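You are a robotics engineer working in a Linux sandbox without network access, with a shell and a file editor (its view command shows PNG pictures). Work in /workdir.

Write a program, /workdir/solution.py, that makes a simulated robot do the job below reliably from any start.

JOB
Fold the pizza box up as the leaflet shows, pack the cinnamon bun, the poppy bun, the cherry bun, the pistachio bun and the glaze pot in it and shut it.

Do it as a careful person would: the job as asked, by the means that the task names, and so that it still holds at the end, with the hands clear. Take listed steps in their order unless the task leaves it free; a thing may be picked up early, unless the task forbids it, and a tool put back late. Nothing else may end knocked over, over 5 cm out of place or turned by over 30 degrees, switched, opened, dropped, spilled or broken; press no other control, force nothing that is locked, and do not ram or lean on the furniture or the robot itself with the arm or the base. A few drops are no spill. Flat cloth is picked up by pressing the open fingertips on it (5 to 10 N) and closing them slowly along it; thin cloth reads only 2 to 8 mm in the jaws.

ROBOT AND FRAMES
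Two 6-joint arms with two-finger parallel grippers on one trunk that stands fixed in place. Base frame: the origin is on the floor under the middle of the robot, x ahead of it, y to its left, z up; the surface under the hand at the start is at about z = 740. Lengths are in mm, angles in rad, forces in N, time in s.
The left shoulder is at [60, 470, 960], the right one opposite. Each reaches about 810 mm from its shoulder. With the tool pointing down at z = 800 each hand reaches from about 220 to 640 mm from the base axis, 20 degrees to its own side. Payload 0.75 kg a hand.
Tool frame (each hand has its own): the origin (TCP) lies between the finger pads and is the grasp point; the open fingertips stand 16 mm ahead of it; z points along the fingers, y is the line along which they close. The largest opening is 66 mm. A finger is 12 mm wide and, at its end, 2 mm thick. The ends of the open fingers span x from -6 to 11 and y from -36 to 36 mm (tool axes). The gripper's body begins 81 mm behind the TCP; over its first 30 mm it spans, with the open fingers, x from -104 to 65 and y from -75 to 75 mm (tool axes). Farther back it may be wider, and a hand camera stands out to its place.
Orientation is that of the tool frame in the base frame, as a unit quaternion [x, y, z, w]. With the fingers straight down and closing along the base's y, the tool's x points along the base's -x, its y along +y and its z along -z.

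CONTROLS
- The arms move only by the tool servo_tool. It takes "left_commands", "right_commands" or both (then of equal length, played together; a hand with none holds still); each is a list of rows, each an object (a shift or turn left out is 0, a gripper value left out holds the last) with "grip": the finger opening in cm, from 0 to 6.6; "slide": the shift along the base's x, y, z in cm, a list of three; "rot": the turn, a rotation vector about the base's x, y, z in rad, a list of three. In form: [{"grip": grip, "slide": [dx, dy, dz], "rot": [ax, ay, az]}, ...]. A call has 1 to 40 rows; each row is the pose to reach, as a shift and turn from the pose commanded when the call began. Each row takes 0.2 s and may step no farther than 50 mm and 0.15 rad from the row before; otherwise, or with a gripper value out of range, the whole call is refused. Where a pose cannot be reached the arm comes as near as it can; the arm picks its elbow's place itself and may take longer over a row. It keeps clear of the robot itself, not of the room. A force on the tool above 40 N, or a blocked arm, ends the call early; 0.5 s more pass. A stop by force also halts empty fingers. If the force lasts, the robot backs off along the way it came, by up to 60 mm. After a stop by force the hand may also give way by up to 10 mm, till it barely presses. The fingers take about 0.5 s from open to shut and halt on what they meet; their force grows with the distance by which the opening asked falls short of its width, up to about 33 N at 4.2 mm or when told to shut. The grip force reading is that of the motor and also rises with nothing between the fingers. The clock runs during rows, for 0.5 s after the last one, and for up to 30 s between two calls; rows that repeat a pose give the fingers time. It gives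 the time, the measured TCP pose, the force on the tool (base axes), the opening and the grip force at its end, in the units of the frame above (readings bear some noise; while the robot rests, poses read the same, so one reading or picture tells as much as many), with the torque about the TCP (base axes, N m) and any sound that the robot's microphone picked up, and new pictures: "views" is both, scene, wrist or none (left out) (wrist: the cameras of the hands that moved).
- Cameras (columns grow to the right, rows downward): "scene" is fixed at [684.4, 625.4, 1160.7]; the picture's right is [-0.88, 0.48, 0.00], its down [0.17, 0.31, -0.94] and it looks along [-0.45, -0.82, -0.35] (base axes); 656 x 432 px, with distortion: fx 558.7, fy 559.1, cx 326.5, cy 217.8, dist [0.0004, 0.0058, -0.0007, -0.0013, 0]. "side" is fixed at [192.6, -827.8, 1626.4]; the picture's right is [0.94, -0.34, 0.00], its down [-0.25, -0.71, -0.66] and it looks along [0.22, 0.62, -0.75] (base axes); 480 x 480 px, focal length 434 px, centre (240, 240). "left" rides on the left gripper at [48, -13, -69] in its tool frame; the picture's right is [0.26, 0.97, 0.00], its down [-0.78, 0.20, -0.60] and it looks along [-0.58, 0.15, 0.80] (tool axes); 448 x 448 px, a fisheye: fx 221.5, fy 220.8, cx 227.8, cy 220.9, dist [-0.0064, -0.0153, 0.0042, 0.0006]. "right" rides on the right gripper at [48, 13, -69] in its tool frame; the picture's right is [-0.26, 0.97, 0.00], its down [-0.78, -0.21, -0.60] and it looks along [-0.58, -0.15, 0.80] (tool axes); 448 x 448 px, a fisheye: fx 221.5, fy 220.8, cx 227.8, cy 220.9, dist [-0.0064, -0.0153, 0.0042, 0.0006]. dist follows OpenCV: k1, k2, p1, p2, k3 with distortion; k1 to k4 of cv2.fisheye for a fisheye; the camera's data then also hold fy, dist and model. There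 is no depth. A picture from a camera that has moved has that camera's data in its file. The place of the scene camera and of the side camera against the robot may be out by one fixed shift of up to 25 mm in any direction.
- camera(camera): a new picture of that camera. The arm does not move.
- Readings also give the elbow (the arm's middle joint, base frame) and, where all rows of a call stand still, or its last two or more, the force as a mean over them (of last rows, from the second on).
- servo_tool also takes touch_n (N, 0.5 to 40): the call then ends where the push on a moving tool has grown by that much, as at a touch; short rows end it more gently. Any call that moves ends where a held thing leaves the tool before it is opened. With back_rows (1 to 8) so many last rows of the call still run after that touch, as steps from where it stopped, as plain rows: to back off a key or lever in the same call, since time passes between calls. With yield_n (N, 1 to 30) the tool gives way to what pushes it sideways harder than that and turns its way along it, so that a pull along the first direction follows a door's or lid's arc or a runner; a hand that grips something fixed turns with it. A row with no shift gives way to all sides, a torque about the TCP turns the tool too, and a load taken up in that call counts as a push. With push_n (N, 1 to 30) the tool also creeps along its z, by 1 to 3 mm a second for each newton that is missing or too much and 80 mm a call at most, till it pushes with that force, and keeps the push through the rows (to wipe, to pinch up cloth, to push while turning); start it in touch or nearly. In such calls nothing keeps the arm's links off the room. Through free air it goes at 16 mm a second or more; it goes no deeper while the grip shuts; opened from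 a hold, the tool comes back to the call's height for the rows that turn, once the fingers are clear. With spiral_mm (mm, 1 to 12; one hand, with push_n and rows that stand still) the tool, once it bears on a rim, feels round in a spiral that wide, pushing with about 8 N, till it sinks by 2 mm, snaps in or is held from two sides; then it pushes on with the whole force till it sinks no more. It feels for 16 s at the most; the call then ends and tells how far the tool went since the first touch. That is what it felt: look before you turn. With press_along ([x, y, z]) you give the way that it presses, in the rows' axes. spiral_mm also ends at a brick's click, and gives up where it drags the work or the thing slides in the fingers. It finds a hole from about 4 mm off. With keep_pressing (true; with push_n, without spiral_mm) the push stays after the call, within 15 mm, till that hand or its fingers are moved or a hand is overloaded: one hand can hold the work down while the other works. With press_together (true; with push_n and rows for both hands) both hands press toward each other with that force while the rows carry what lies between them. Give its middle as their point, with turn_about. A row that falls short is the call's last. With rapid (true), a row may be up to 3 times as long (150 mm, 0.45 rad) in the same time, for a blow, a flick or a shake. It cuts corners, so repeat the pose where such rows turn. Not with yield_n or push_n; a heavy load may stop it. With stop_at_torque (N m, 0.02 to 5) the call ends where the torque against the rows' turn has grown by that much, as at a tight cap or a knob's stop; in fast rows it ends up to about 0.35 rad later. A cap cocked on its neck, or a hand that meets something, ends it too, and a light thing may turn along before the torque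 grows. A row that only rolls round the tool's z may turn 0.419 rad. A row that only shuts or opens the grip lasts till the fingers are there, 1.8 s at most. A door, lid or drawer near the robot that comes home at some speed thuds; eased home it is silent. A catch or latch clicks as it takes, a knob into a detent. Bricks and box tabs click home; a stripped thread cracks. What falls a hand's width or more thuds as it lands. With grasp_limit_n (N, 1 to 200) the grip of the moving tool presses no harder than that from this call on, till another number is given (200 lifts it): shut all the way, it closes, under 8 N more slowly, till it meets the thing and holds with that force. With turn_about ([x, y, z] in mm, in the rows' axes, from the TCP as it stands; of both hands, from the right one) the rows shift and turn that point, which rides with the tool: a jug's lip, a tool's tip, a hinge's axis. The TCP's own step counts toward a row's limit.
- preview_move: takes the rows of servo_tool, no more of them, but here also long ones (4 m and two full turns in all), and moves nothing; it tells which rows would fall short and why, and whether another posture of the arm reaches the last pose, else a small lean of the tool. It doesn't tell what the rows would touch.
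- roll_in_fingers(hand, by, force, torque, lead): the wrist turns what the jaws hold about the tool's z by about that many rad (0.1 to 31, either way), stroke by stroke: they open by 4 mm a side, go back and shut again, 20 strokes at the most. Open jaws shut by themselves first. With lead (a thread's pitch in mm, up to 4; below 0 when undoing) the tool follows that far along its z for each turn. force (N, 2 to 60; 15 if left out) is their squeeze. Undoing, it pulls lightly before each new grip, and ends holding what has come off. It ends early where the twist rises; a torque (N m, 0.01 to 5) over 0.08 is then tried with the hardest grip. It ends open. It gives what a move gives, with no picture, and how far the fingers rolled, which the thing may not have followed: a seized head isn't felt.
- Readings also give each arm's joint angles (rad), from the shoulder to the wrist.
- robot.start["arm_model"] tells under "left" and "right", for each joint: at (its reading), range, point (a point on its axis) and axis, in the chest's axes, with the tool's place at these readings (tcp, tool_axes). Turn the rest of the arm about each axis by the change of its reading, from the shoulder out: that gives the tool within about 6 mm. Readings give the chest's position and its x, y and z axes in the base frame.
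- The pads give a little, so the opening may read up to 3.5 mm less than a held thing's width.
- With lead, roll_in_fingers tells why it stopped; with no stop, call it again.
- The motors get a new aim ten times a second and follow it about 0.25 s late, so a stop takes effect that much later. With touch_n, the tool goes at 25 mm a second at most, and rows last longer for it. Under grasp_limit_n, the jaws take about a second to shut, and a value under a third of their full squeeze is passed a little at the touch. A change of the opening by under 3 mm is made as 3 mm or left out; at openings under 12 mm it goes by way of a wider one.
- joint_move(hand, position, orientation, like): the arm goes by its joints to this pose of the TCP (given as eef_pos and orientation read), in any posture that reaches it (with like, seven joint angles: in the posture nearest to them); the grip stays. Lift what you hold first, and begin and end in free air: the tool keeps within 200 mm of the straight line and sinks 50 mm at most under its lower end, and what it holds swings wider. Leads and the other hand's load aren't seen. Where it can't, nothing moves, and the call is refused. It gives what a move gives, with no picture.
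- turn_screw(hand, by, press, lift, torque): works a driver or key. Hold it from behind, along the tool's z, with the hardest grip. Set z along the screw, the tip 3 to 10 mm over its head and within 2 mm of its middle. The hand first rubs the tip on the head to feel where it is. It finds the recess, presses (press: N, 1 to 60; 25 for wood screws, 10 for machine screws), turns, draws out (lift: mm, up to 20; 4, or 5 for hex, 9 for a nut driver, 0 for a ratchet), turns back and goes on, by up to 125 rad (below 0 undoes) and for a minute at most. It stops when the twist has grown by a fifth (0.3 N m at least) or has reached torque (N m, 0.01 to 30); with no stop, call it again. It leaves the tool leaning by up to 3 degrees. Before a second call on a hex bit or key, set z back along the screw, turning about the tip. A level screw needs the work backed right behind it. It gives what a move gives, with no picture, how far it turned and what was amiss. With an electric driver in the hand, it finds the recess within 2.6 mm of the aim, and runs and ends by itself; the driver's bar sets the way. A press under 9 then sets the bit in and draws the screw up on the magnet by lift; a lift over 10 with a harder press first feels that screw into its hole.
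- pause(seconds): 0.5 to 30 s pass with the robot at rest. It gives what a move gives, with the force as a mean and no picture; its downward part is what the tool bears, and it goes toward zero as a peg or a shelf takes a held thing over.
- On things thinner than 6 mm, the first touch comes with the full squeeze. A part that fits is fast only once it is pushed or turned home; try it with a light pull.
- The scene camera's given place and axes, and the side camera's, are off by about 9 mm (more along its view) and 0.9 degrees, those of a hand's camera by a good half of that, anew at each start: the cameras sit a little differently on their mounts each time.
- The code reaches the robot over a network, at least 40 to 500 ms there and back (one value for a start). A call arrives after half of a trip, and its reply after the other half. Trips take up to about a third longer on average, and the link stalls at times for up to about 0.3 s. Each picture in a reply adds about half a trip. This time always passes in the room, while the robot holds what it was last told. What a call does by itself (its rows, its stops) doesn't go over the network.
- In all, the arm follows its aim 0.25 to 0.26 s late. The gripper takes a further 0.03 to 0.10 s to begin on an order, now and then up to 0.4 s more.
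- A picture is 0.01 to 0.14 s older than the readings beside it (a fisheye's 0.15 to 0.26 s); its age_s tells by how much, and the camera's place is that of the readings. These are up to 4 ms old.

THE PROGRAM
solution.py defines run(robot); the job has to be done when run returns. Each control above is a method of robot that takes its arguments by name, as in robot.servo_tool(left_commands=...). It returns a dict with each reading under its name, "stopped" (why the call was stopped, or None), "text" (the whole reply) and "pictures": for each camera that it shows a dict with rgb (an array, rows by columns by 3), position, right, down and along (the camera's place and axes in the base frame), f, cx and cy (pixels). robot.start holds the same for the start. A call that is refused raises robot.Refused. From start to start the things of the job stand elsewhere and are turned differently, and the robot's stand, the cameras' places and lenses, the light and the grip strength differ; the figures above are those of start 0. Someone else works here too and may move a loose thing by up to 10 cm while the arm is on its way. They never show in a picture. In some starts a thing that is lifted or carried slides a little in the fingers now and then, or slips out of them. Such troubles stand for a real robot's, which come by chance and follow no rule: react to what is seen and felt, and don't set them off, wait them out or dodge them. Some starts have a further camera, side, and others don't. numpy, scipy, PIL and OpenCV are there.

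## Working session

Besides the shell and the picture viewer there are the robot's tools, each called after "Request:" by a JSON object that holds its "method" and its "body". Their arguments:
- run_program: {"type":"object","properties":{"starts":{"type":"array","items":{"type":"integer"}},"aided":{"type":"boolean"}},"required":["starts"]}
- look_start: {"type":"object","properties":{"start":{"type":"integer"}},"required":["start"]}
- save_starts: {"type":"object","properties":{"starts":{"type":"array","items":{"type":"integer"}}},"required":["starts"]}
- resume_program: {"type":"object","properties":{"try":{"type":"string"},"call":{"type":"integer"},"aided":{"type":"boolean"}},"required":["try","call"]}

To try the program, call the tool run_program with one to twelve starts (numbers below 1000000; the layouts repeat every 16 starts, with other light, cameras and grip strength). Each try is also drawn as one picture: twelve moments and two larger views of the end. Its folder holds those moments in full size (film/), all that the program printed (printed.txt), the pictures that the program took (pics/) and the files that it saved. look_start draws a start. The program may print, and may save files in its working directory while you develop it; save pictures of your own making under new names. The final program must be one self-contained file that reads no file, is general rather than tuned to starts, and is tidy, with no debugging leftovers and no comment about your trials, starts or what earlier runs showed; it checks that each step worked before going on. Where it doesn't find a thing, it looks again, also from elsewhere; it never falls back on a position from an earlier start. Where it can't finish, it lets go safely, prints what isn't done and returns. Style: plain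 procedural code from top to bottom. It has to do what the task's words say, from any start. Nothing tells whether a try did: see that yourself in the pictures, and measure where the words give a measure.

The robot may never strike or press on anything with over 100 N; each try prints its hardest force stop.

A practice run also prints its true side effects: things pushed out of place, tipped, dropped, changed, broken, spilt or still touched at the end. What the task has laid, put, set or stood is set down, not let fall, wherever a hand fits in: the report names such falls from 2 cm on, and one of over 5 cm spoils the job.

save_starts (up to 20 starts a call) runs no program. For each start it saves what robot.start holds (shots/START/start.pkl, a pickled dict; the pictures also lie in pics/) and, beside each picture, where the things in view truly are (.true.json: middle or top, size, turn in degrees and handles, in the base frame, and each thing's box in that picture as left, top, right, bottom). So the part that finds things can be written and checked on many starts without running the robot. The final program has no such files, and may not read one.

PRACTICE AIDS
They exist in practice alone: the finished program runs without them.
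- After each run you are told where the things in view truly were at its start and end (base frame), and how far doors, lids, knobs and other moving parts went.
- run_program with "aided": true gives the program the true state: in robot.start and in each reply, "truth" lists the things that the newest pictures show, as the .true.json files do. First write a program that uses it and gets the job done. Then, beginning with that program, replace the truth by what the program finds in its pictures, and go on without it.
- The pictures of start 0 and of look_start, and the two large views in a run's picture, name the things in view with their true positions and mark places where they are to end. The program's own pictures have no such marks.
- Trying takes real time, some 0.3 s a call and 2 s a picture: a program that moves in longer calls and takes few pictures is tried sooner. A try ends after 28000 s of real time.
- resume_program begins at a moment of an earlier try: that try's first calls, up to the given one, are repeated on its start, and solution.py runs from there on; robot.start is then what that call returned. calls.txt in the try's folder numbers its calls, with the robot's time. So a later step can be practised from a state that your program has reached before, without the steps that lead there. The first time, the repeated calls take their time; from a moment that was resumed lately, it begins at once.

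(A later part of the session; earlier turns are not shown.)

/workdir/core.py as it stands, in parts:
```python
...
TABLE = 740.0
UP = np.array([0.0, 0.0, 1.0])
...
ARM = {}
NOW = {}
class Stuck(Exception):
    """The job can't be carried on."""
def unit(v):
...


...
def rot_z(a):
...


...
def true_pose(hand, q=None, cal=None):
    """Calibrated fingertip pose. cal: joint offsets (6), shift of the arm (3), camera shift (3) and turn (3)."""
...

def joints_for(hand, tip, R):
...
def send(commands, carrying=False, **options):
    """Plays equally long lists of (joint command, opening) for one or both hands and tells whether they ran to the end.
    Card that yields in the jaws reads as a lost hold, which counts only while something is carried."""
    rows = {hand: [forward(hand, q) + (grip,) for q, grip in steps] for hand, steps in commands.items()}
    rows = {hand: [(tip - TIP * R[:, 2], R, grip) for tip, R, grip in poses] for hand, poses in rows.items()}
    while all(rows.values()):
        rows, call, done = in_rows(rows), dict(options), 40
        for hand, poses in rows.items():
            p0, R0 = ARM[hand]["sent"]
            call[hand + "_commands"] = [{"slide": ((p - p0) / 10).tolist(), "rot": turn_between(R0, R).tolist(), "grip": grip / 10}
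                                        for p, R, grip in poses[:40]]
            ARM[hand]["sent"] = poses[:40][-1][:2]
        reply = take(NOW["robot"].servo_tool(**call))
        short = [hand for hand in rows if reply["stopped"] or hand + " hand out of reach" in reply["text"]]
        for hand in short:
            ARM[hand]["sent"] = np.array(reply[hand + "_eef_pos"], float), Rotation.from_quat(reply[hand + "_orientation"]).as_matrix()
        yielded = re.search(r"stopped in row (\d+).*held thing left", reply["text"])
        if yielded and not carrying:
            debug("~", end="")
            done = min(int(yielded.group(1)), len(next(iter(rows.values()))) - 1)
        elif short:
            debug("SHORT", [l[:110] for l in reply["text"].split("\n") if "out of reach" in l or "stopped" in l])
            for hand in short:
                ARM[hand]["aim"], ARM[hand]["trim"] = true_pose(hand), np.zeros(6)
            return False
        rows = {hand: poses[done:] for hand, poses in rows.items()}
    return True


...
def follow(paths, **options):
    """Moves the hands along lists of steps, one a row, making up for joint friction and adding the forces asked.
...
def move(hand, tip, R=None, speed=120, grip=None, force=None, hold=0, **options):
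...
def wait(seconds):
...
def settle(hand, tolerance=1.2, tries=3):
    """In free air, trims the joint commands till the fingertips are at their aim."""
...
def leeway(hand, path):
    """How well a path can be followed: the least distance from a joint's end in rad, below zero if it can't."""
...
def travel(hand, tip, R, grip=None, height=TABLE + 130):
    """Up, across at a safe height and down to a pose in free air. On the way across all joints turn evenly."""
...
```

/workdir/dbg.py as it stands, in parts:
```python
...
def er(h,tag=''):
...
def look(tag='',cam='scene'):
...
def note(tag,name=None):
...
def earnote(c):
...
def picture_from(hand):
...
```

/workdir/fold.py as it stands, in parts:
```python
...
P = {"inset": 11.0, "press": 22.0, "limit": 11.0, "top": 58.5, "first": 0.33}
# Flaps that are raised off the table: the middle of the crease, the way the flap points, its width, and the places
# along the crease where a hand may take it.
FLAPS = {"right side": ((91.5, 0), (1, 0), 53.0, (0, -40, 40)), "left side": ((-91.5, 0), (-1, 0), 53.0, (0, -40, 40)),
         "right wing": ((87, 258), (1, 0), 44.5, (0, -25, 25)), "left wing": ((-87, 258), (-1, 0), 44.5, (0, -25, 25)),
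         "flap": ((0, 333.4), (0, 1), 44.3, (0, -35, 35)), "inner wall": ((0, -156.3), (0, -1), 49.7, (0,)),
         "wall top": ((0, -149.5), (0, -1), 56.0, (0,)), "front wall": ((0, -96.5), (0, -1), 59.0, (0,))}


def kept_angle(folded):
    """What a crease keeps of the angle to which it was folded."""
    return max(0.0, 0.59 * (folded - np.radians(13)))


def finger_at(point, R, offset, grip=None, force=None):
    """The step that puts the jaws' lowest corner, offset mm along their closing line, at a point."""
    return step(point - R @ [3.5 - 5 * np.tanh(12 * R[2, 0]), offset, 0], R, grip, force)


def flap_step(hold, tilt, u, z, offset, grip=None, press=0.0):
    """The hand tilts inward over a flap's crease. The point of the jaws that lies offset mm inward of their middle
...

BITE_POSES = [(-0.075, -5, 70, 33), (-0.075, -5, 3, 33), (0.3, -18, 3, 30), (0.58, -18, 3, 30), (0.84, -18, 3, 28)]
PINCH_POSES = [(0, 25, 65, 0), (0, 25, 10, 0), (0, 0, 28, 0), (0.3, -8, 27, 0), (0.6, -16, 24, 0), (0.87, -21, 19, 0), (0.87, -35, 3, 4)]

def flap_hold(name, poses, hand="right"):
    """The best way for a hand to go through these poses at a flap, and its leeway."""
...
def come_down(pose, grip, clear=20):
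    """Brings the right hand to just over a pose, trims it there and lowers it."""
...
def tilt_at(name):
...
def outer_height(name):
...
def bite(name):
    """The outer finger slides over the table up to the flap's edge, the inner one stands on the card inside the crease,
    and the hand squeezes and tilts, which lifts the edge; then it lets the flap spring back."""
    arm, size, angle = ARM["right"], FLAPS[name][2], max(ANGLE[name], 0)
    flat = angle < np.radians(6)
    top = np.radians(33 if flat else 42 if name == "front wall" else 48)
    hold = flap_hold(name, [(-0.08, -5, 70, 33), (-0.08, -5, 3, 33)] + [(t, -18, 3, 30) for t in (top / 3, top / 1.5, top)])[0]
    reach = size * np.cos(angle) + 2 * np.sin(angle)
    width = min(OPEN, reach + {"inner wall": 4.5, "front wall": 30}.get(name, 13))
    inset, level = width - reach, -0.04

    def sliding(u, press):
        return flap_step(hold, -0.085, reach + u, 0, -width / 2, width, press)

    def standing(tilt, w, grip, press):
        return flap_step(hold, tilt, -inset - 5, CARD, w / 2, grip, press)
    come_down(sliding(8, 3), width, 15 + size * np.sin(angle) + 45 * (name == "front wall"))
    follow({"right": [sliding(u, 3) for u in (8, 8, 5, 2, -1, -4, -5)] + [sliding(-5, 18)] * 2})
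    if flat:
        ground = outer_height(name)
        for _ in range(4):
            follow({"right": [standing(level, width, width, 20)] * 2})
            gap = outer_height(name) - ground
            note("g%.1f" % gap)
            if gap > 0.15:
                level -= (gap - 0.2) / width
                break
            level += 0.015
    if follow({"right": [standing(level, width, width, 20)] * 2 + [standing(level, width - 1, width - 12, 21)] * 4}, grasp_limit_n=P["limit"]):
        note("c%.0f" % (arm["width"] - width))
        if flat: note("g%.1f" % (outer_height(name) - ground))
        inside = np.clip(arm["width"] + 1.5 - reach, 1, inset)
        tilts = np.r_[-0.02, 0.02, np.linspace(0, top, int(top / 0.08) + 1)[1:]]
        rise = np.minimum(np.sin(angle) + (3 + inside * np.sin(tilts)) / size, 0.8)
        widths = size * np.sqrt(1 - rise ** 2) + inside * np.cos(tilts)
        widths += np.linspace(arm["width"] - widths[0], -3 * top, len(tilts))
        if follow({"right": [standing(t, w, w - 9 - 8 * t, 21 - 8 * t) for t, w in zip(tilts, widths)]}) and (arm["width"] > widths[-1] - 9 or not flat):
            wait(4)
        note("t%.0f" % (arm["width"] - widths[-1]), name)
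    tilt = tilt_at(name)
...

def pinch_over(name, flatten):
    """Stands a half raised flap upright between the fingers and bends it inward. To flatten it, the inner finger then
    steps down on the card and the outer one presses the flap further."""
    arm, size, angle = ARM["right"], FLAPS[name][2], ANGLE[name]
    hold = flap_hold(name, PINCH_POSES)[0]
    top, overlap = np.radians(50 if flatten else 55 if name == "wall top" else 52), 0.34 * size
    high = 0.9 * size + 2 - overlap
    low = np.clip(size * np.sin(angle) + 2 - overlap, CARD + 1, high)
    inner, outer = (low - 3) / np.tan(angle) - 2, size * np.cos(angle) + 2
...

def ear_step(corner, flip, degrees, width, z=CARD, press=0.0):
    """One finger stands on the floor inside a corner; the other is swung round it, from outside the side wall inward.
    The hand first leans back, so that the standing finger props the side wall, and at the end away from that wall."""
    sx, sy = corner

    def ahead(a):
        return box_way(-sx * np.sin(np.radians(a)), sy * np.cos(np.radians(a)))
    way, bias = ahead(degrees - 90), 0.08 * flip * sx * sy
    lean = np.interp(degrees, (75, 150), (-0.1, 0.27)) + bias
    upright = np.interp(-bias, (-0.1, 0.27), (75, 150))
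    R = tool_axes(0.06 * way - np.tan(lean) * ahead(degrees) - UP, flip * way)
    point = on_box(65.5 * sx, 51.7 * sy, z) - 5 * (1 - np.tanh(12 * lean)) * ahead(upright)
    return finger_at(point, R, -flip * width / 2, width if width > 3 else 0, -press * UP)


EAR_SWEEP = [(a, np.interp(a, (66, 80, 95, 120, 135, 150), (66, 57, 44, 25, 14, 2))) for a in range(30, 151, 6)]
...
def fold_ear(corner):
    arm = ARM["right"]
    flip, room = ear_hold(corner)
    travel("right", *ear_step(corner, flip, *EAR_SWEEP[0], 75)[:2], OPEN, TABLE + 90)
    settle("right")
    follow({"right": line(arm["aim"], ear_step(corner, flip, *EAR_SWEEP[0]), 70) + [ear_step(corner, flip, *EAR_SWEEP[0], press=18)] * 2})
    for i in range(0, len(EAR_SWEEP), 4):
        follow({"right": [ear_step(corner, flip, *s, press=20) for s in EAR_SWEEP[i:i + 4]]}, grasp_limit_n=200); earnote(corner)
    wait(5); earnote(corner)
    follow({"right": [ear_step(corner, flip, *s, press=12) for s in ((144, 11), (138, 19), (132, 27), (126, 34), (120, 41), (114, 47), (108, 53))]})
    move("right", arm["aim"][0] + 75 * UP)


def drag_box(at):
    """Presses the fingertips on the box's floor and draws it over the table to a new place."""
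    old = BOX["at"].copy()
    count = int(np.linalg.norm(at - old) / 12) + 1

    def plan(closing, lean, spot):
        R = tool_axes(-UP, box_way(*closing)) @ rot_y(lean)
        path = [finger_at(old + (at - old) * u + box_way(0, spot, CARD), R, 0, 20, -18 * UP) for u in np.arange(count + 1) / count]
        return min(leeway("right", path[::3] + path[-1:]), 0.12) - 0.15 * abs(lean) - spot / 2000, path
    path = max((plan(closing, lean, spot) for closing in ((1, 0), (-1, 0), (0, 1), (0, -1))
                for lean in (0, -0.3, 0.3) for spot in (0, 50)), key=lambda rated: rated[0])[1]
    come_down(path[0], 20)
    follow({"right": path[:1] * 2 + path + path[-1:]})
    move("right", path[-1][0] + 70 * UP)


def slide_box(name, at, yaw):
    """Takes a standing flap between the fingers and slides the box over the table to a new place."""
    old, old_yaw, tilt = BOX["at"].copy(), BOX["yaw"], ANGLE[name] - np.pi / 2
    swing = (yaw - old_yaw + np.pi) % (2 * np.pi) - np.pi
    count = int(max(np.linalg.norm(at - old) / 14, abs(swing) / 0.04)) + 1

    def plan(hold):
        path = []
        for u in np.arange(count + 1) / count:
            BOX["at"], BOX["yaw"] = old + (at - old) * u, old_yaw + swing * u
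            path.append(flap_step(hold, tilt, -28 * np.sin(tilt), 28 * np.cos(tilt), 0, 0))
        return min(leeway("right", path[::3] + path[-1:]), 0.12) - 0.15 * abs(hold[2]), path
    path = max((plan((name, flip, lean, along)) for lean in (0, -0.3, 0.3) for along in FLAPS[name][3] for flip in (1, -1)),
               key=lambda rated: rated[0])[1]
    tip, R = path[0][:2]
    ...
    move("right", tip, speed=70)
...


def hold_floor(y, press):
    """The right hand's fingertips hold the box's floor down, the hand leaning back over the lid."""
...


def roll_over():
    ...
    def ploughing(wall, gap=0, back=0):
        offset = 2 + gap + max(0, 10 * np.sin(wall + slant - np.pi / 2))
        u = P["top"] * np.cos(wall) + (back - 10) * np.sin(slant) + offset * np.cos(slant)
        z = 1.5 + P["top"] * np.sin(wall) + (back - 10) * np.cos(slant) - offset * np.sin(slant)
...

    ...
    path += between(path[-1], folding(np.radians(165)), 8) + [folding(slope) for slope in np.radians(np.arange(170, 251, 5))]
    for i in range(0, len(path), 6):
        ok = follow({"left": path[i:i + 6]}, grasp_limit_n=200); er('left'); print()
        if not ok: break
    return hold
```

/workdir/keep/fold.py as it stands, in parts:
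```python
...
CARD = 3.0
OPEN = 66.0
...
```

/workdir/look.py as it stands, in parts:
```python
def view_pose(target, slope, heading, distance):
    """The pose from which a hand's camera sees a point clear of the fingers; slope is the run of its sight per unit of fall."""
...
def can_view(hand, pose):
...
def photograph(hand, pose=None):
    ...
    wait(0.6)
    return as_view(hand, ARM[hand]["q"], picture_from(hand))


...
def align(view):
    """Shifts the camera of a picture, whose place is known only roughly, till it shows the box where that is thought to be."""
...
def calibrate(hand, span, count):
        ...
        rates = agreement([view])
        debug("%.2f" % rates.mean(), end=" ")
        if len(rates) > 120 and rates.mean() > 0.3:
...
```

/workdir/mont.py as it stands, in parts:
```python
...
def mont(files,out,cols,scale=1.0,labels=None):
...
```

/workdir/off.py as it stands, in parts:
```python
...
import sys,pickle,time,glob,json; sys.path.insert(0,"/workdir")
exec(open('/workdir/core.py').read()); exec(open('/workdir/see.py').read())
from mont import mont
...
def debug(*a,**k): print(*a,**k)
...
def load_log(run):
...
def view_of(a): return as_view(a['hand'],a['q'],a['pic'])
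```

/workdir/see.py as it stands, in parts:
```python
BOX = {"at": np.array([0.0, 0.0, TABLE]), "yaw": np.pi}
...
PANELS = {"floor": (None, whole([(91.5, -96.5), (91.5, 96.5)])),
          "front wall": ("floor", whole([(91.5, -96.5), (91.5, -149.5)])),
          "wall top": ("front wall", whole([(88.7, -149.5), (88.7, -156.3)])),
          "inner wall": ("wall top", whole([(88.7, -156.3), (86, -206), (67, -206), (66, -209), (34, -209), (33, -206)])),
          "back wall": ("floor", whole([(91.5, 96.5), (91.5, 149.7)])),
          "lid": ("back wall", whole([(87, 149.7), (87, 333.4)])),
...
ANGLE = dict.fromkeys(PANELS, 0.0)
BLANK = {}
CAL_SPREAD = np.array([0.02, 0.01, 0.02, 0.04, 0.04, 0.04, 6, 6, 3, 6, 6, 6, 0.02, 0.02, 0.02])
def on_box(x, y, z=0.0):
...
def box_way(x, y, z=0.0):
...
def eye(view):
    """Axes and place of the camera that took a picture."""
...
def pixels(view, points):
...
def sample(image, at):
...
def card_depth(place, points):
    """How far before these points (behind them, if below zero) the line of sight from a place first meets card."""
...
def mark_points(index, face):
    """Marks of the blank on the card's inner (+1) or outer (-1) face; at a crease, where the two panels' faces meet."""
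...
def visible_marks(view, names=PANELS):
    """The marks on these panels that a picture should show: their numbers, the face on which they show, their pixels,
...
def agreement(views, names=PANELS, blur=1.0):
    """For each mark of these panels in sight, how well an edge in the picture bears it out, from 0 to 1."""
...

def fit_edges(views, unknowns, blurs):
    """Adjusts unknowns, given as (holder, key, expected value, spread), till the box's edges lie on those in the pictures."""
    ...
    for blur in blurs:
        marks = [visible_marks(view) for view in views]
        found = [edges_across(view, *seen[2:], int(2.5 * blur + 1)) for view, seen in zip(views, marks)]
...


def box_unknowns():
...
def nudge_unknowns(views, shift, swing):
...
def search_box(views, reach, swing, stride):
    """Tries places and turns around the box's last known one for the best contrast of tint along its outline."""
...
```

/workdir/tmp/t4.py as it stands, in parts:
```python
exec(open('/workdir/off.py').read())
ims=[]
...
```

View /workdir/tmp/a.png

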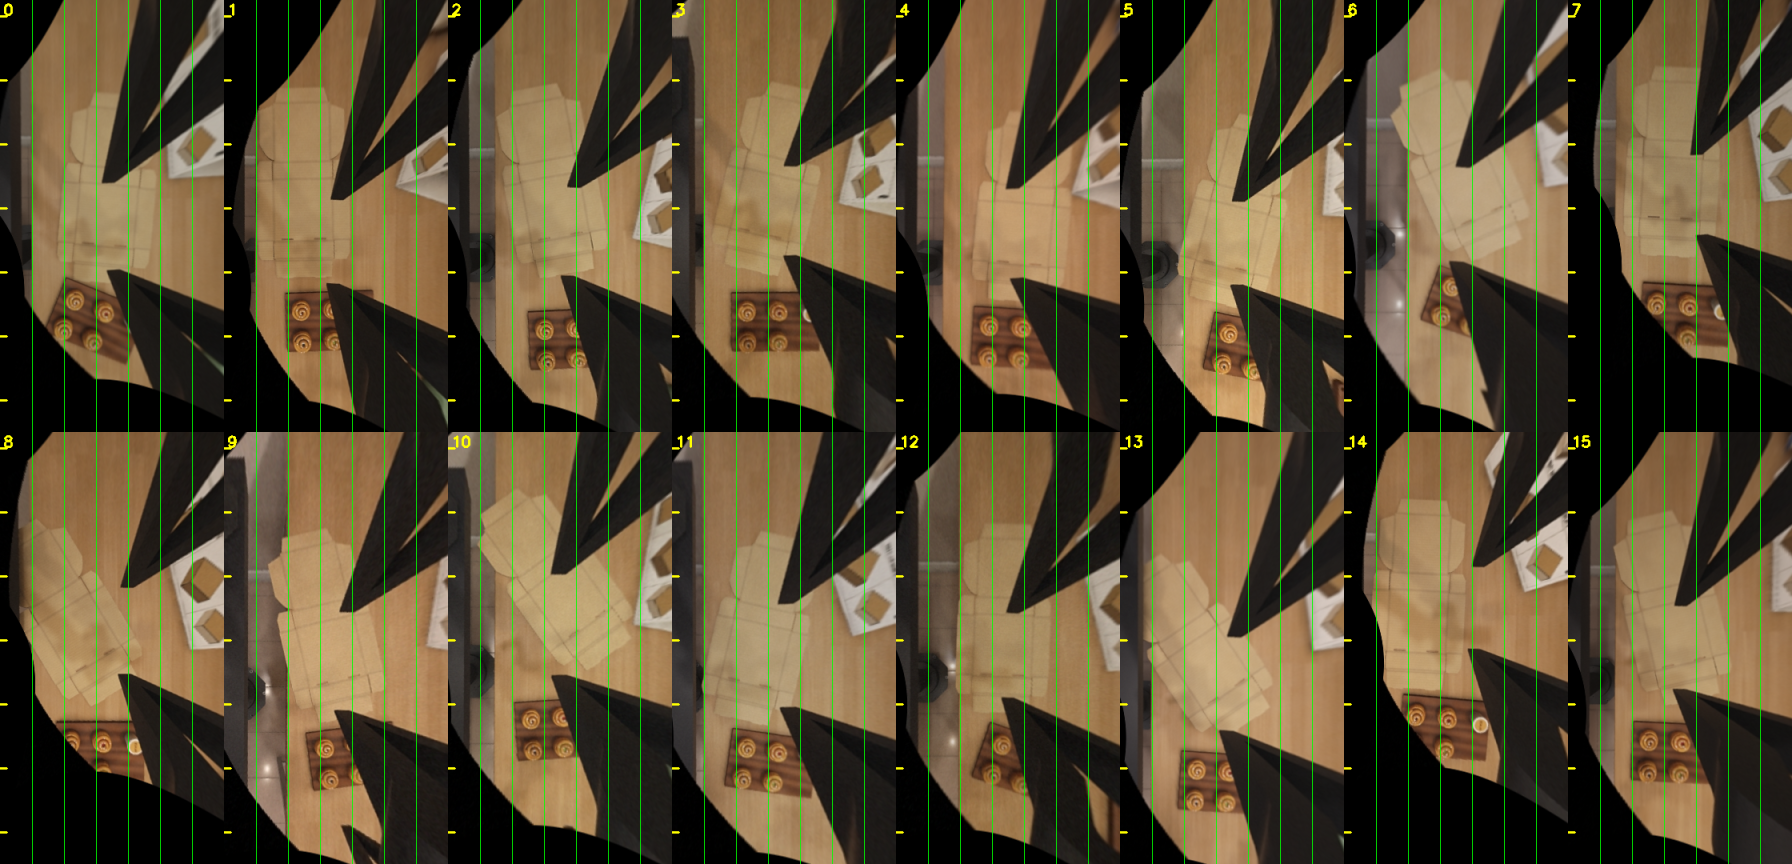

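```bash
cd /workdir
cat >> look.py <<'EOF'


def family(name):
    """A panel and all that hangs on it."""
    return [name] + [member for child, (parent, _) in PANELS.items() if parent == name for member in family(child)]


def scan_angle(views, name, low, high):
    """Sets a crease to the angle, in degrees between low and high, that the pictures bear out best."""
    rated = []
    for ANGLE[name] in np.radians(np.arange(low, high + 1, 3)):
        rated.append(((agreement(views, family(name), 1.5) - 0.3).sum(), ANGLE[name]))
    ANGLE[name] = max(rated)[1]


def track(views, ranges):
    """Fits the box's place and its creases to pictures; the creases in ranges may have changed a lot. Tells whether it fits."""
    before, steady = (BOX["at"].copy(), BOX["yaw"], dict(ANGLE)), [name for name in PANELS if not any(name in family(loose) for loose in ranges)]
    for reach, swing, stride in ((36, 0.11, 6), (130, 0.6, 10)):
        search_box(views, reach, swing, stride)
        fit_edges(views, box_unknowns(), (6, 4, 2.5, 1.5), steady)
        for name, (low, high) in ranges.items():
            scan_angle(views, name, low, high)
        creases = [(ANGLE, name, angle, 0.1 if name in ranges else 0.04) for name, angle in ANGLE.items() if name in ranges or angle > 0.05]
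        fit_edges(views, box_unknowns() + creases + nudge_unknowns(views, 0.7, 0.004), (2.5, 1.5, 1.2, 1))
        NOW["fit"] = agreement(views).mean()
        if NOW["fit"] > 0.25:
            return True
        BOX["at"], BOX["yaw"] = before[0].copy(), before[1]
        ANGLE.update(before[2])
    return False


def take_views(hand, target, slopes, distance=250):
    """Pictures of a point from about these directions, as far as the hand can get there."""
    views = []
    for slope in slopes:
        rated = []
        for share in (1, 0.7, 0.4, 0, -0.4, -0.8):
            for heading in np.radians(np.arange(0, 360, 30)):
                for further in (0, 50):
                    away = np.r_[unit(target[:2] - (60, 470 if hand == "left" else -470)), 0]
                    pose = view_pose(target, (max(share, 0) * slope - min(share, 0) * away)[:2], heading, distance + further)
                    if can_view(hand, pose):
                        rated.append((share - further / 400 - 0.1 * np.abs(joints_for(hand, *pose) - ARM[hand]["q"]).max(), len(rated), pose))
        if rated:
            views.append(photograph(hand, max(rated)[2]))
    return views


def look_at(name, ranges=None, hand="right"):
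    """Finds the box again from two pictures of one of its panels, and that panel's angle; looks from elsewhere if need be."""
    ranges = {name: (0, 105)} if ranges is None else ranges
    outline = np.array(PANELS[name][1])
    for distance, spin in ((250, 0), (330, 0.8), (330, -2.4)):
        target = on_box(*np.clip(outline.mean(0), [-100, -110], [100, 340]), 15)
        out = rot_z(spin) @ box_way(*np.cross(BLANK["hinges"][list(PANELS).index(name)][1], UP))
        along = np.cross(UP, out)
        along *= np.sign(along @ (target - (60, 470 if hand == "left" else -470, 0)))
        NOW["tag"] = name, ranges
        views = take_views(hand, target, (-0.65 * out + 0.15 * along, 0.3 * out + 0.6 * along), distance)
        if views and checked(track, views, ranges):
            return views
    raise Stuck("the box is not to be seen")


GROUND = np.stack(np.meshgrid(np.arange(100, 800, 4.0), np.arange(-900, 500, 4.0), [TABLE]), -1)[:, :, 0]
CHART = {}


def chart_table(views):
    """Maps how far each spot lies inside the table's edge, and how far from anything but the box that is on it."""
    hues, under = [], np.zeros(GROUND.shape[:2], bool)
    for view in views:
        at, place = np.float32(pixels(view, GROUND)), eye(view)[1]
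        card = np.isfinite(card_depth(place, GROUND.reshape(-1, 3))).reshape(under.shape)
        card = cv2.dilate(card.astype(np.uint8), np.ones((5, 5))) > 0
        hidden = card | (sample(view["free"], at) < 0.99) | (np.linalg.norm(GROUND - place, axis=2) > 2.2 * (place[2] - TABLE))
        hues.append(np.ma.array(np.diff(cv2.remap(view["logs"], at, None, cv2.INTER_LINEAR)), mask=np.dstack([hidden] * 2)))
        under |= card
    hue = np.ma.median(np.ma.stack(hues), 0).filled(np.nan)
    wood = (np.abs(hue - np.nanmedian(hue[under], 0)) < [0.09, 0.15]).all(2)
    parts = cv2.connectedComponents(cv2.morphologyEx(wood.astype(np.uint8), cv2.MORPH_OPEN, np.ones((4, 4))) | (under & np.isnan(hue[..., 0])))[1]
    joined = parts == np.bincount(parts[parts > 0]).argmax()
    table = cv2.fillConvexPoly(np.zeros(under.shape, np.uint8), cv2.convexHull(cv2.findNonZero((joined & wood).astype(np.uint8))), 1)
    things = cv2.morphologyEx(cv2.erode(table, np.ones((7, 7))) & ~joined, cv2.MORPH_OPEN, np.ones((3, 3)))
    CHART["inside"] = 4 * (cv2.distanceTransform(table, cv2.DIST_L2, 5) - cv2.distanceTransform(1 - table, cv2.DIST_L2, 5))
    CHART["clear"] = 4 * (cv2.distanceTransform(1 - things, cv2.DIST_L2, 5) - cv2.distanceTransform(things, cv2.DIST_L2, 5))


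def charted(kind, points):
    return sample(CHART[kind] + 500, (points[..., :2] - GROUND[0, 0, :2]) / 4) - 500
EOF
python3 - <<'EOF'
s=open('/workdir/see.py').read()
s=s.replace("def fit_edges(views, unknowns, blurs):","def fit_edges(views, unknowns, blurs, names=PANELS):").replace("marks = [visible_marks(view) for view in views]","marks = [visible_marks(view, names) for view in views]")
open('/workdir/see.py','w').write(s)
s=open('/workdir/off.py').read()
s=s.replace("exec(open('/workdir/see.py').read())","exec(open('/workdir/see.py').read()); exec(open('/workdir/look.py').read())")
open('/workdir/off.py','w').write(s)
EOF
cat >> off.py <<'EOF'
def alias(n):
    n=n[10:]
    return 'flap' if 'flap' in n else n.replace('lid wing','wing')
def true_box(T,fresh=None):
    b=T['pizza box']; c=complex(*b['centre'][:2]); r=np.exp(1j*np.radians(b['yaw']))*9000
    for k,v in {'right side':91.5,'left side':-91.5,'front wall':-96.5j,'back wall':96.5j}.items():
        if 'pizza box '+k in T and (fresh is None or 'pizza box '+k in fresh): r+=(complex(*T['pizza box '+k]['pivot'][:2])-c)*np.conj(v)
    return np.array([c.real,c.imag,TABLE]),np.angle(r)%(2*np.pi)
def chart_im():
    im=np.dstack([np.clip(CHART['inside']*2+60*(CHART['inside']>0),0,255),np.clip(CHART['clear']*2,0,255)*(CHART['inside']>0),255*(CHART['clear']<0)]).astype(np.uint8).copy()
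    for p in mark_points(np.arange(len(BLANK['panel'])),np.zeros(len(BLANK['panel']))): cv2.circle(im,tuple(((p-GROUND[0,0])[:2]/4).astype(int)),0,(0,0,0))
    return im
EOF
cat > tmp/t5.py <<'EOF'
exec(open('/workdir/off.py').read())
ims=[]
for run in ('059_start6','059_start13'):
    L=load_log(run); vs=[view_of(a) for a in L]; BOX['at'],BOX['yaw']=true_box(L[-1]['truth'])
    for v in vs: align(v)
    fit_edges(vs,[(ARM['right']['cal'],i,0,s) for i,s in enumerate(CAL_SPREAD)]+nudge_unknowns(vs,.5,.003),(2,2,1.5,1.2))
    t=time.time(); chart_table(vs); print(time.time()-t); ims.append(chart_im())
    ims+=[cv2.resize(v['lens']['rgb'][:,:,::-1],(350,350)) for v in vs[:3]]
mont(ims,'tmp/a.png',4,1)
EOF
python3 tmp/t5.py
```

```text
1.5535776615142822
1.0897822380065918
```

View /workdir/tmp/a.png

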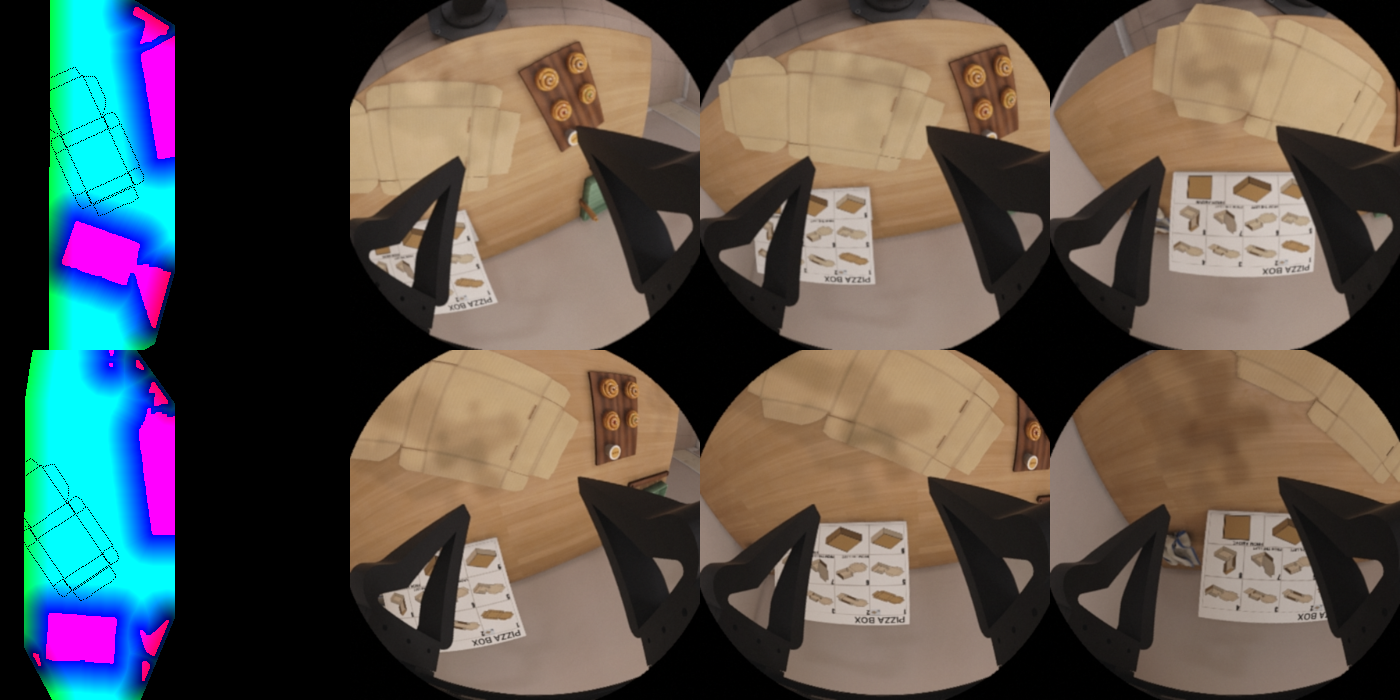

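```bash
cd /workdir && tail -22 runs/051_start3/solution.py | cut -c1-260; cat runs/051_start3/printed.txt | cut -c1-200 | tail -32; sed -n '/^def run/,$p' runs/048_start3/solution.py | cut -c1-220
```

```text
    tr_quiet(); c=TR['pizza box']['centre']; return {431:0,392:3,439:15}[min((431,392,439),key=lambda v:abs(v-c[0]))]
def diag(name,tag=''):
    locate_box(); p,R=true_pose('right'); (x,y),(dx,dy)=FLAPS[name][:2]; out=box_way(dx,dy); c=on_box(x,y); w=ARM['right']['width']
    f=sorted([p+R@[3.5-5*np.tanh(12*R[2,0]),s*w/2,0] for s in (1,-1)],key=lambda v:v@out); F=np.array(NOW['reply']['right_force'])
    print('%s tl%.0f in %.1f,%.1f out %.1f,%.1f w%.1f g%.0f F%.0f,%.0f a%.1f b%.0f'%(tag,1000*tilt_at(name),(f[0]-c)@out,f[0][2]-TABLE,(f[1]-c)@out,f[1][2]-TABLE,w,NOW['reply']['right_gripper_force'],F@out,F[2],np.degrees(ANGLE[name]),c@out))
def ang(*names):
    tr_quiet(); print(' '.join('%s=%.0f'%(''.join(w[0] for w in n.split()),[t['now'] for k,t in TR.items() if alias(k)==n][0]) for n in names if any(alias(k)==n for k in TR)),end='; ')
FW=('front wall','wall top','inner wall','left front ear','right front ear','left side','right side')
def earnote(c):
    tr_quiet(); s='right' if c[0]>0 else 'left'; e='front' if c[1]<0 else 'back'
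    print('%.0f/%.0f'%(TR['pizza box %s %s ear'%(s,e)]['now'],TR['pizza box %s side'%s]['now']),end=' ')
def run(robot):
    begin(robot); usecal(3); resync(); snap('scene'); snap('right'); locate_box(); where()
    hold=roll_over()
    def pinch(w,z,grip,press): return flap_step(hold,0,1.5,z,-w/2,grip,press)
    for w in (21,18,15,12,10,9,9):
        follow({'left':[pinch(max(w,ARM['left']['width']-2),9,w-3,4)]*3},grasp_limit_n=200); er('left'); print(NOW['reply']['left_gripper_force'],end=' '); tr()
    for pr in (10,16):
        follow({'left':[pinch(ARM['left']['width'],9,0,pr)]*3}); er('left'); tr()
    snap('scene')
    follow({'left':[pinch(w,9,w,2) for w in (14,18,22,26,30)]}); tr()
    move('left',ARM['left']['aim'][0]+80*UP); tr(); ang(*FW)
box 400,-78 y179 t=695
fw=53 wt=75 iw=4;  l e -0,5,-5 F -9,10,1 w 66.1 |
fw=86 wt=70 iw=4;  l e 1,4,-3 F -9,12,3 w 66.1 |
fw=86 wt=71 iw=5;  l e 2,2,-4 F 1,-1,4 w 45.6 |
fw=88 wt=87 iw=7;  l e 2,2,-0 F -8,10,5 w 35.8 |
fw=90 wt=92 iw=17;  l e 3,-0,7 F -10,15,13 w 37.8 |
fw=90 wt=98 iw=58;  l e -1,1,-5 F 4,-9,4 w 28.0 |
fw=90 wt=98 iw=59;  l e -1,-1,-3 F 11,-17,5 w 26.3 |
 l e -0,0,0 F 8,-10,13 w 23.8 |29.1  t=731  box 401,-77,741 y179 iw=64 fw=89 wt=96 lfe=90 rfe=90 ls=90 rs=91 lbe=84 rbe=83 
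 l e -1,-1,-0 F 6,-7,-1 w 22.4 |25.3  t=732  box 401,-77,741 y179 iw=71 wt=91 
 l e -1,-1,0 F 11,-13,2 w 20.7 |26.8  t=734  box 401,-77,741 y179 iw=78 wt=87 rs=90 
 l e -1,-0,0 F 9,-11,3 w 18.5 |25.6  t=736  box 401,-77,741 y178 iw=86 wt=81 
 l e -1,-1,0 F 8,-10,3 w 16.5 |19.5  t=737  box 401,-77,741 y178 iw=93 wt=76 
 l e -0,2,-0 F 1,0,3 w 9.8 |19.0  t=739  box 401,-77,741 y178 fw=90 iw=109 wt=70 ls=89 rs=88 
 l e 0,0,-1 F 10,-14,2 w 8.7 |14.6  t=740  box 401,-77,741 y178 iw=107 wt=73 
 l e 0,-0,-0 F 9,-13,8 w 8.1 | t=742  box 401,-77,741 y178 wt=74 
 l e -0,-1,-0 F 9,-12,13 w 8.1 | t=743  box 401,-77,741 y178 iw=106 
 t=746  box 401,-77,741 y178 iw=98 wt=81 rs=89 ['heard: click, click']
 t=748  box 401,-77,741 y178 wt=82 
fw=90 wt=82 iw=98 lfe=90 rfe=90 ls=89 rs=89; 
def run(robot):
    begin(robot); usecal(3); resync(); snap('scene'); snap('right'); locate_box(); where()
    FLAPS['front wall']=((0, -96.5), (0, -1), 56.0, (0,))
    for i in range(5):
        look_at('front wall')
        if ANGLE['front wall']>np.radians(28): break
        bite('front wall'); where()
    slide_box('right side',np.array([400,-75,TABLE]),np.pi); ang(*FW); where()
    hold=roll_over()
    def pin(z,grip,press,t=0): return flap_step(hold,t,-3.4,z,0,grip,press)
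    follow({'left':[pin(16,7,15)]*6}); er('left'); tr()
    move('left',ARM['left']['aim'][0],grip=30,hold=4); tr(); move('left',ARM['left']['aim'][0]+80*UP); tr(); snap('scene')
```

```bash
cd /workdir && python3 - <<'EOF'
s=open('fold.py').read()
a=s.index('LEVEL ='); b=s.index('# Flaps that are raised')
s=s[:a]+s[b:]
s=s.replace(''' "inner wall": ((0, -156.3), (0, -1), 49.7, (0,)),
         "wall top": ((0, -149.5), (0, -1), 56.0, (0,)), "front wall": ((0, -96.5), (0, -1), 59.0, (0,))}''','''
         "wall top": ((0, -149.5), (0, -1), 56.0, (0,)), "front wall": ((0, -96.5), (0, -1), 56.0, (0, -25, -50))}''')
a=s.index('def kept_angle'); b=s.index('def finger_at')
s=s[:a]+s[b:]
a=s.index('BITE_POSES ='); b=s.index('PINCH_POSES =')
s=s[:a]+s[b:]
# bite
s=s.replace('''{"inner wall": 4.5, "front wall": 30}.get(name, 13))''','''(30 if name == "front wall" else 13))''')
s=s.replace('''    come_down(sliding(8, 3), width, 15 + size * np.sin(angle) + 45 * (name == "front wall"))
    follow({"right": [sliding(u, 3) for u in (8, 8, 5, 2, -1, -4, -5)] + [sliding(-5, 18)] * 2})
''','''    away = 8 + (name == "front wall") * max(0, 56 * np.cos(angle + ANGLE["wall top"]) - 3)
    come_down(sliding(away, 3), width, 15 + size * np.sin(angle) + 50 * (name == "front wall"))
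    follow({"right": [sliding(u, 3) for u in np.r_[away, np.arange(away, -4.5, -3), -5]] + [sliding(-5, 18)] * 2})
''')
s=s.replace('grasp_limit_n=P["limit"]','grasp_limit_n=11').replace('''        if flat: note("g%.1f" % (outer_height(name) - ground))
''','')
a=s.index('def pinch_over'); b=s.index('def ear_step')
s=s[:a]+'''def pinch_over(name):
    """Stands a half raised flap upright between the fingers and holds it bent far inward, so that it springs back to upright."""
    arm, size, angle = ARM["right"], FLAPS[name][2], ANGLE[name]
    hold = flap_hold(name, PINCH_POSES)[0]
    top, overlap = np.radians(55 if name == "wall top" else 52), 0.34 * size
    high = 0.9 * size + 2 - overlap
    low = np.clip(size * np.sin(angle) + 2 - overlap, CARD + 1, high)
    inner, outer = (low - 3) / np.tan(angle) - 2, size * np.cos(angle) + 2
    middle = (inner + outer) / 2
    come_down(flap_step(hold, 0, middle, low, 0), abs(outer - inner) + 16, overlap + 15)
    follow({"right": [flap_step(hold, 0, middle, low, 0, 0)] * 3
            + [flap_step(hold, 0, middle * (1 - u), low + (high - low) * u, 0, 0) for u in np.linspace(0, 1, 9)[1:]]
            + [flap_step(hold, 0, 0, high, 0, 0)] * 2 + [flap_step(hold, 0, 0, high - 2, 0, 0, 6)] * 2}, grasp_limit_n=200)
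    note("r%.1f" % arm["width"], name)
    radius = true_pose("right")[0][2] - TABLE - 1.5

    def pinched(t, press):
        return flap_step(hold, t, -radius * np.sin(t), 1.5 + radius * np.cos(t) + 4 * (name == "wall top") * min(1, t / 0.5), 0, 0, press)
    if 0.8 < arm["width"] < 4:
        follow({"right": [pinched(t, 6) for t in np.linspace(0, top, 10)] + [pinched(top, 6)]})
        wait(7)
        note("o", name)
        follow({"right": [pinched(t, 2) for t in np.linspace(tilt_at(name), 0.1, 7)]})
    move("right", arm["aim"][0], grip=30 if arm["width"] < 4 else OPEN, hold=3)
    move("right", arm["aim"][0] - 60 * arm["aim"][1][:, 2])


'''+s[b:]
s=s.replace('''    for i in range(0, len(EAR_SWEEP), 4):
        follow({"right": [ear_step(corner, flip, *s, press=20) for s in EAR_SWEEP[i:i + 4]]}, grasp_limit_n=200); earnote(corner)
    wait(5); earnote(corner)
''','''    for i in range(0, len(EAR_SWEEP), 4):
        follow({"right": [ear_step(corner, flip, *s, press=20) for s in EAR_SWEEP[i:i + 4]]}, grasp_limit_n=200)
    wait(5)
    note("e", corner)
''')
s=s.replace('''    move("right", path[-1][0] + 70 * UP)
''','''    move("right", path[-1][0] + 70 * UP)
    BOX["at"] = at
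''')
a=s.index('def slide_box'); b=s.index('def hold_floor')
s=s[:a]+'''def slide_box(walls, at, yaw):
    """Takes one of these standing walls between the fingers and slides the box over the table to a new place."""
    old, old_yaw = BOX["at"].copy(), BOX["yaw"]
    count = int(max(np.linalg.norm(at - old) / 14, abs(yaw - old_yaw) / 0.04)) + 1

    def plan(hold):
        path, tilt = [], ANGLE[hold[0]] + 0.05 - np.pi / 2
        for u in np.arange(count + 1) / count:
            BOX["at"], BOX["yaw"] = old + (at - old) * u, old_yaw + (yaw - old_yaw) * u
            path.append(flap_step(hold, tilt, -28 * np.sin(tilt), 28 * np.cos(tilt), 0, 0))
        return min(leeway("right", path[::3] + path[-1:]), 0.12) - 0.15 * abs(hold[2]) - abs(hold[3]) / 2000, path
    path = max((plan((name, flip, lean, along)) for name in walls for lean in (0, -0.3, 0.3) for along in FLAPS[name][3] for flip in (1, -1)),
               key=lambda rated: rated[0])[1]
    tip, R = path[0][:2]
    travel("right", tip - 45 * R[:, 2], R, 40, TABLE + 110)
    settle("right")
    move("right", tip, speed=70)
    follow({"right": [path[0]] * 4 + path + path[-1:]}, grasp_limit_n=200)
    move("right", path[-1][0], grip=30, hold=2)
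    move("right", path[-1][0] - 50 * path[-1][1][:, 2])


def room_at(needs, gap, at, yaw):
    """The least margin, in mm, with the box at these places. A need is a kind and a point of the box: the right or the
    left hand has to reach it, the table has to be under it, or it has to be clear; the card keeps a gap from other things."""
    def spots(points):
        return at[:, None] + np.array(points, float) @ rot_z(yaw).T
    index = np.arange(0, len(BLANK["panel"]), 3)
    card = (mark_points(index, np.zeros(len(index))) - BOX["at"]) @ rot_z(BOX["yaw"])
    margins = [charted("clear", spots(card)) - gap + 15 * (card[:, 2] > 20), charted("inside", spots([(80, -80, 0), (80, 80, 0), (0, 240, 0)]))]
    for kind, x, y in needs:
        spot = spots([(x, y, 0)])
        reach = np.hypot(spot[..., 0] - 60, spot[..., 1] - (470 if kind == "left" else -470))
        margins.append(615 - reach if kind == "left" else np.min([590 - reach, reach - 230, spot[..., 0] - 205], 0) if kind == "right" else charted(kind, spot))
    return np.hstack(margins).min(1)


def best_place(needs, gap, turnable, pull):
    """The place and turn that leave the most room, drawn toward the left shoulder by pull, on a way that is clear."""
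    old, old_yaw, rated = BOX["at"], BOX["yaw"], []
    places = np.stack(np.meshgrid(np.arange(300, 540, 6.0), np.arange(-420, 60, 6.0), [TABLE]), -1).reshape(-1, 3)
    for yaw in np.pi + np.radians(np.arange(-18, 25, 6)) if turnable else [old_yaw]:
        way = np.min([room_at([], 3, old + (places - old) * u, old_yaw + (yaw - old_yaw) * u) for u in (0.25, 0.5, 0.75)], 0)
        rates = (np.minimum(room_at(needs, gap, places, yaw), 5 if pull else 40) + 3 * np.minimum(way, 0) - 25 * abs(yaw - np.pi)
                 - 0.02 * np.linalg.norm(places - old, axis=1) - pull * np.hypot(places[:, 0] - 60, places[:, 1] - 470))
        rated.append((rates.max(), yaw, places[rates.argmax()]))
    return max(rated)[:0:-1]


def make_room(name, needs, gap, enough=0.0, pull=0.0):
    """Moves the box, if it has too little room for the next piece of work, and looks at the named panel again."""
    for _ in range(3):
        walls = [wall for wall in ("right side", "left side") if ANGLE[wall] > 1.1]
        room = room_at(needs, gap, BOX["at"][None], BOX["yaw"])[0]
        if room > enough and (abs(BOX["yaw"] - np.pi) < 0.45 or not walls):
            return
        at, yaw = best_place(needs, gap, bool(walls), pull)
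        note("[room %.0f>%.0f to %d,%d y%.0f]" % (room, room_at(needs, gap, at[None], yaw)[0], at[0], at[1], np.degrees(yaw)))
        if np.linalg.norm(at - BOX["at"]) < 9 and abs(yaw - BOX["yaw"]) < 0.06:
            return
        if walls:
            slide_box(walls, at, yaw)
        else:
            drag_box(at)
        look_at(name, {})


def raise_flap(name, least):
    """Works at a flap, by the means that suits its angle, till it keeps at least that many degrees."""
    crease, out, size = np.array(FLAPS[name][0]), np.array(FLAPS[name][1]), FLAPS[name][2]
    needs = [("right", *crease), ("right", *crease + 0.6 * size * out), ("inside", *crease + (size + 14) * out), ("clear", *crease + (size + 36) * out)]
    for _ in range(14):
        look_at(name)
        if ANGLE[name] > np.radians(least):
            return
        make_room(name, needs, 18)
        if ANGLE[name] < np.radians(29):
            bite(name)
        else:
            pinch_over(name)
    raise Stuck("the %s does not stay up" % name)


def turn_ear_in(name):
    corner = 1 if "right" in name else -1, 1 if "back" in name else -1
    for _ in range(4):
        look_at(name)
        if ANGLE[name] > np.radians(72):
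            return
        make_room(name, [("right", 65 * corner[0], 52 * corner[1]), ("clear", 150 * corner[0], 80 * corner[1])], 8)
        fold_ear(corner)
    raise Stuck("the %s does not stay in" % name)


'''+s[b:]
s=s.replace('P["top"]','58.5')
s=s.replace('''    for i in range(0, len(path), 6):
        ok = follow({"left": path[i:i + 6]}, grasp_limit_n=200); er('left'); print()
        if not ok: break
    return hold
''','''    for i in range(0, len(path), 6):
        if not follow({"left": path[i:i + 6]}, grasp_limit_n=200):
            break
        note("", "roll")
    for width in (21, 18, 15, 12, 10, 9, 9, 9):
        follow({"left": [flap_step(hold, 0, 1.5, 9, -max(width, arm["width"] - 2) / 2, width - 3, 4)] * 3}, grasp_limit_n=200)
    note("w%.1f" % arm["width"], "roll")
    follow({"left": [flap_step(hold, 0, 1.5, 9, -width / 2, width, 2) for width in (14, 18, 22, 26, 30)]})
    note("", "heard")
    move("left", arm["aim"][0] - 85 * arm["aim"][1][:, 2])
    move("right", ARM["right"]["aim"][0] + 90 * UP)
''')
open('fold.py','w').write(s)
s=open('look.py').read()
s=s.replace('picture_from(hand))','NOW["robot"].camera(camera=hand)["pictures"][hand])').replace('checked(track, views, ranges)','track(views, ranges)')
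s=s.replace('''        NOW["tag"] = name, ranges
''','''        note("", ("look", name))
''').replace('''        debug("%.2f" % rates.mean(), end=" ")''','''        note("%.0f" % (100 * rates.mean()))''')
s=s.replace('wood = (np.abs(hue - np.nanmedian(hue[under], 0)) < [0.09, 0.15]).all(2)','wood = (np.abs(hue - np.nanmedian(hue[under], 0) + [0, 0.05]) < [0.11, 0.18]).all(2)')
open('look.py','w').write(s)
s=open('core.py').read()
s=s.replace('''            debug("~", end="")''','''            note("~")''').replace('''            debug("SHORT", [l[:110] for l in reply["text"].split("\\n") if "out of reach" in l or "stopped" in l])''','''            note("SHORT %s" % [l[:130] for l in reply["text"].split("\\n") if "out of reach" in l or "stopped" in l])''')
open('core.py','w').write(s)
EOF
python3 - <<'EOF'
import pickle,json
exec(open('/workdir/off.py').read())
L=load_log('059_start13'); T=L[-1]['truth']; at,yaw=true_box(T)
for k,t in T.items():
    if 'pivot' in t: print(k,(np.array(t['pivot'])-at)@rot_z(yaw),t['pivot'])
print(T['pizza box lid'])
EOF
```

```text
pizza box right side [91.5  0.3  1. ] [303.0, -63.0, 741.0]
pizza box right front ear [118.7 -93.6   1. ] [333.0, 30.0, 741.0]
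pizza box front wall [  0.  -96.5   1. ] [433.0, -34.0, 741.0]
pizza box right back ear [119.6  92.8   1. ] [228.0, -124.0, 741.0]
pizza box wall top [  -0.2 -149.8    1. ] [463.0, 10.0, 741.0]
pizza box inner wall [  -0.8 -156.2    1. ] [467.0, 15.0, 741.0]
pizza box back wall [-0.  96.5  1. ] [325.0, -194.0, 741.0]
pizza box left side [-90.7   0.3   1. ] [454.0, -165.0, 741.0]
pizza box left back ear [-118.7   93.6    1. ] [425.0, -258.0, 741.0]
pizza box left front ear [-118.7  -92.2    1. ] [529.0, -104.0, 741.0]
pizza box left lid wing [-85.7 241.4   1. ] [315.0, -362.0, 741.0]
pizza box lid [  0.2 149.8   1. ] [295.0, -238.0, 741.0]
pizza box lid flap [  1.1 332.6   1. ] [192.0, -389.0, 741.0]
pizza box right lid wing [ 87.9 241.5   1. ] [171.0, -265.0, 741.0]
{'name': 'pizza box lid', 'centre': [243.0, -314.0, 741.0], 'moves': 'turns', 'axis': [-0.83, 0.56, 0.0], 'pivot': [295.0, -238.0, 741.0], 'now': -0.0, 'shut_open': [90.0, 0.0]}
```

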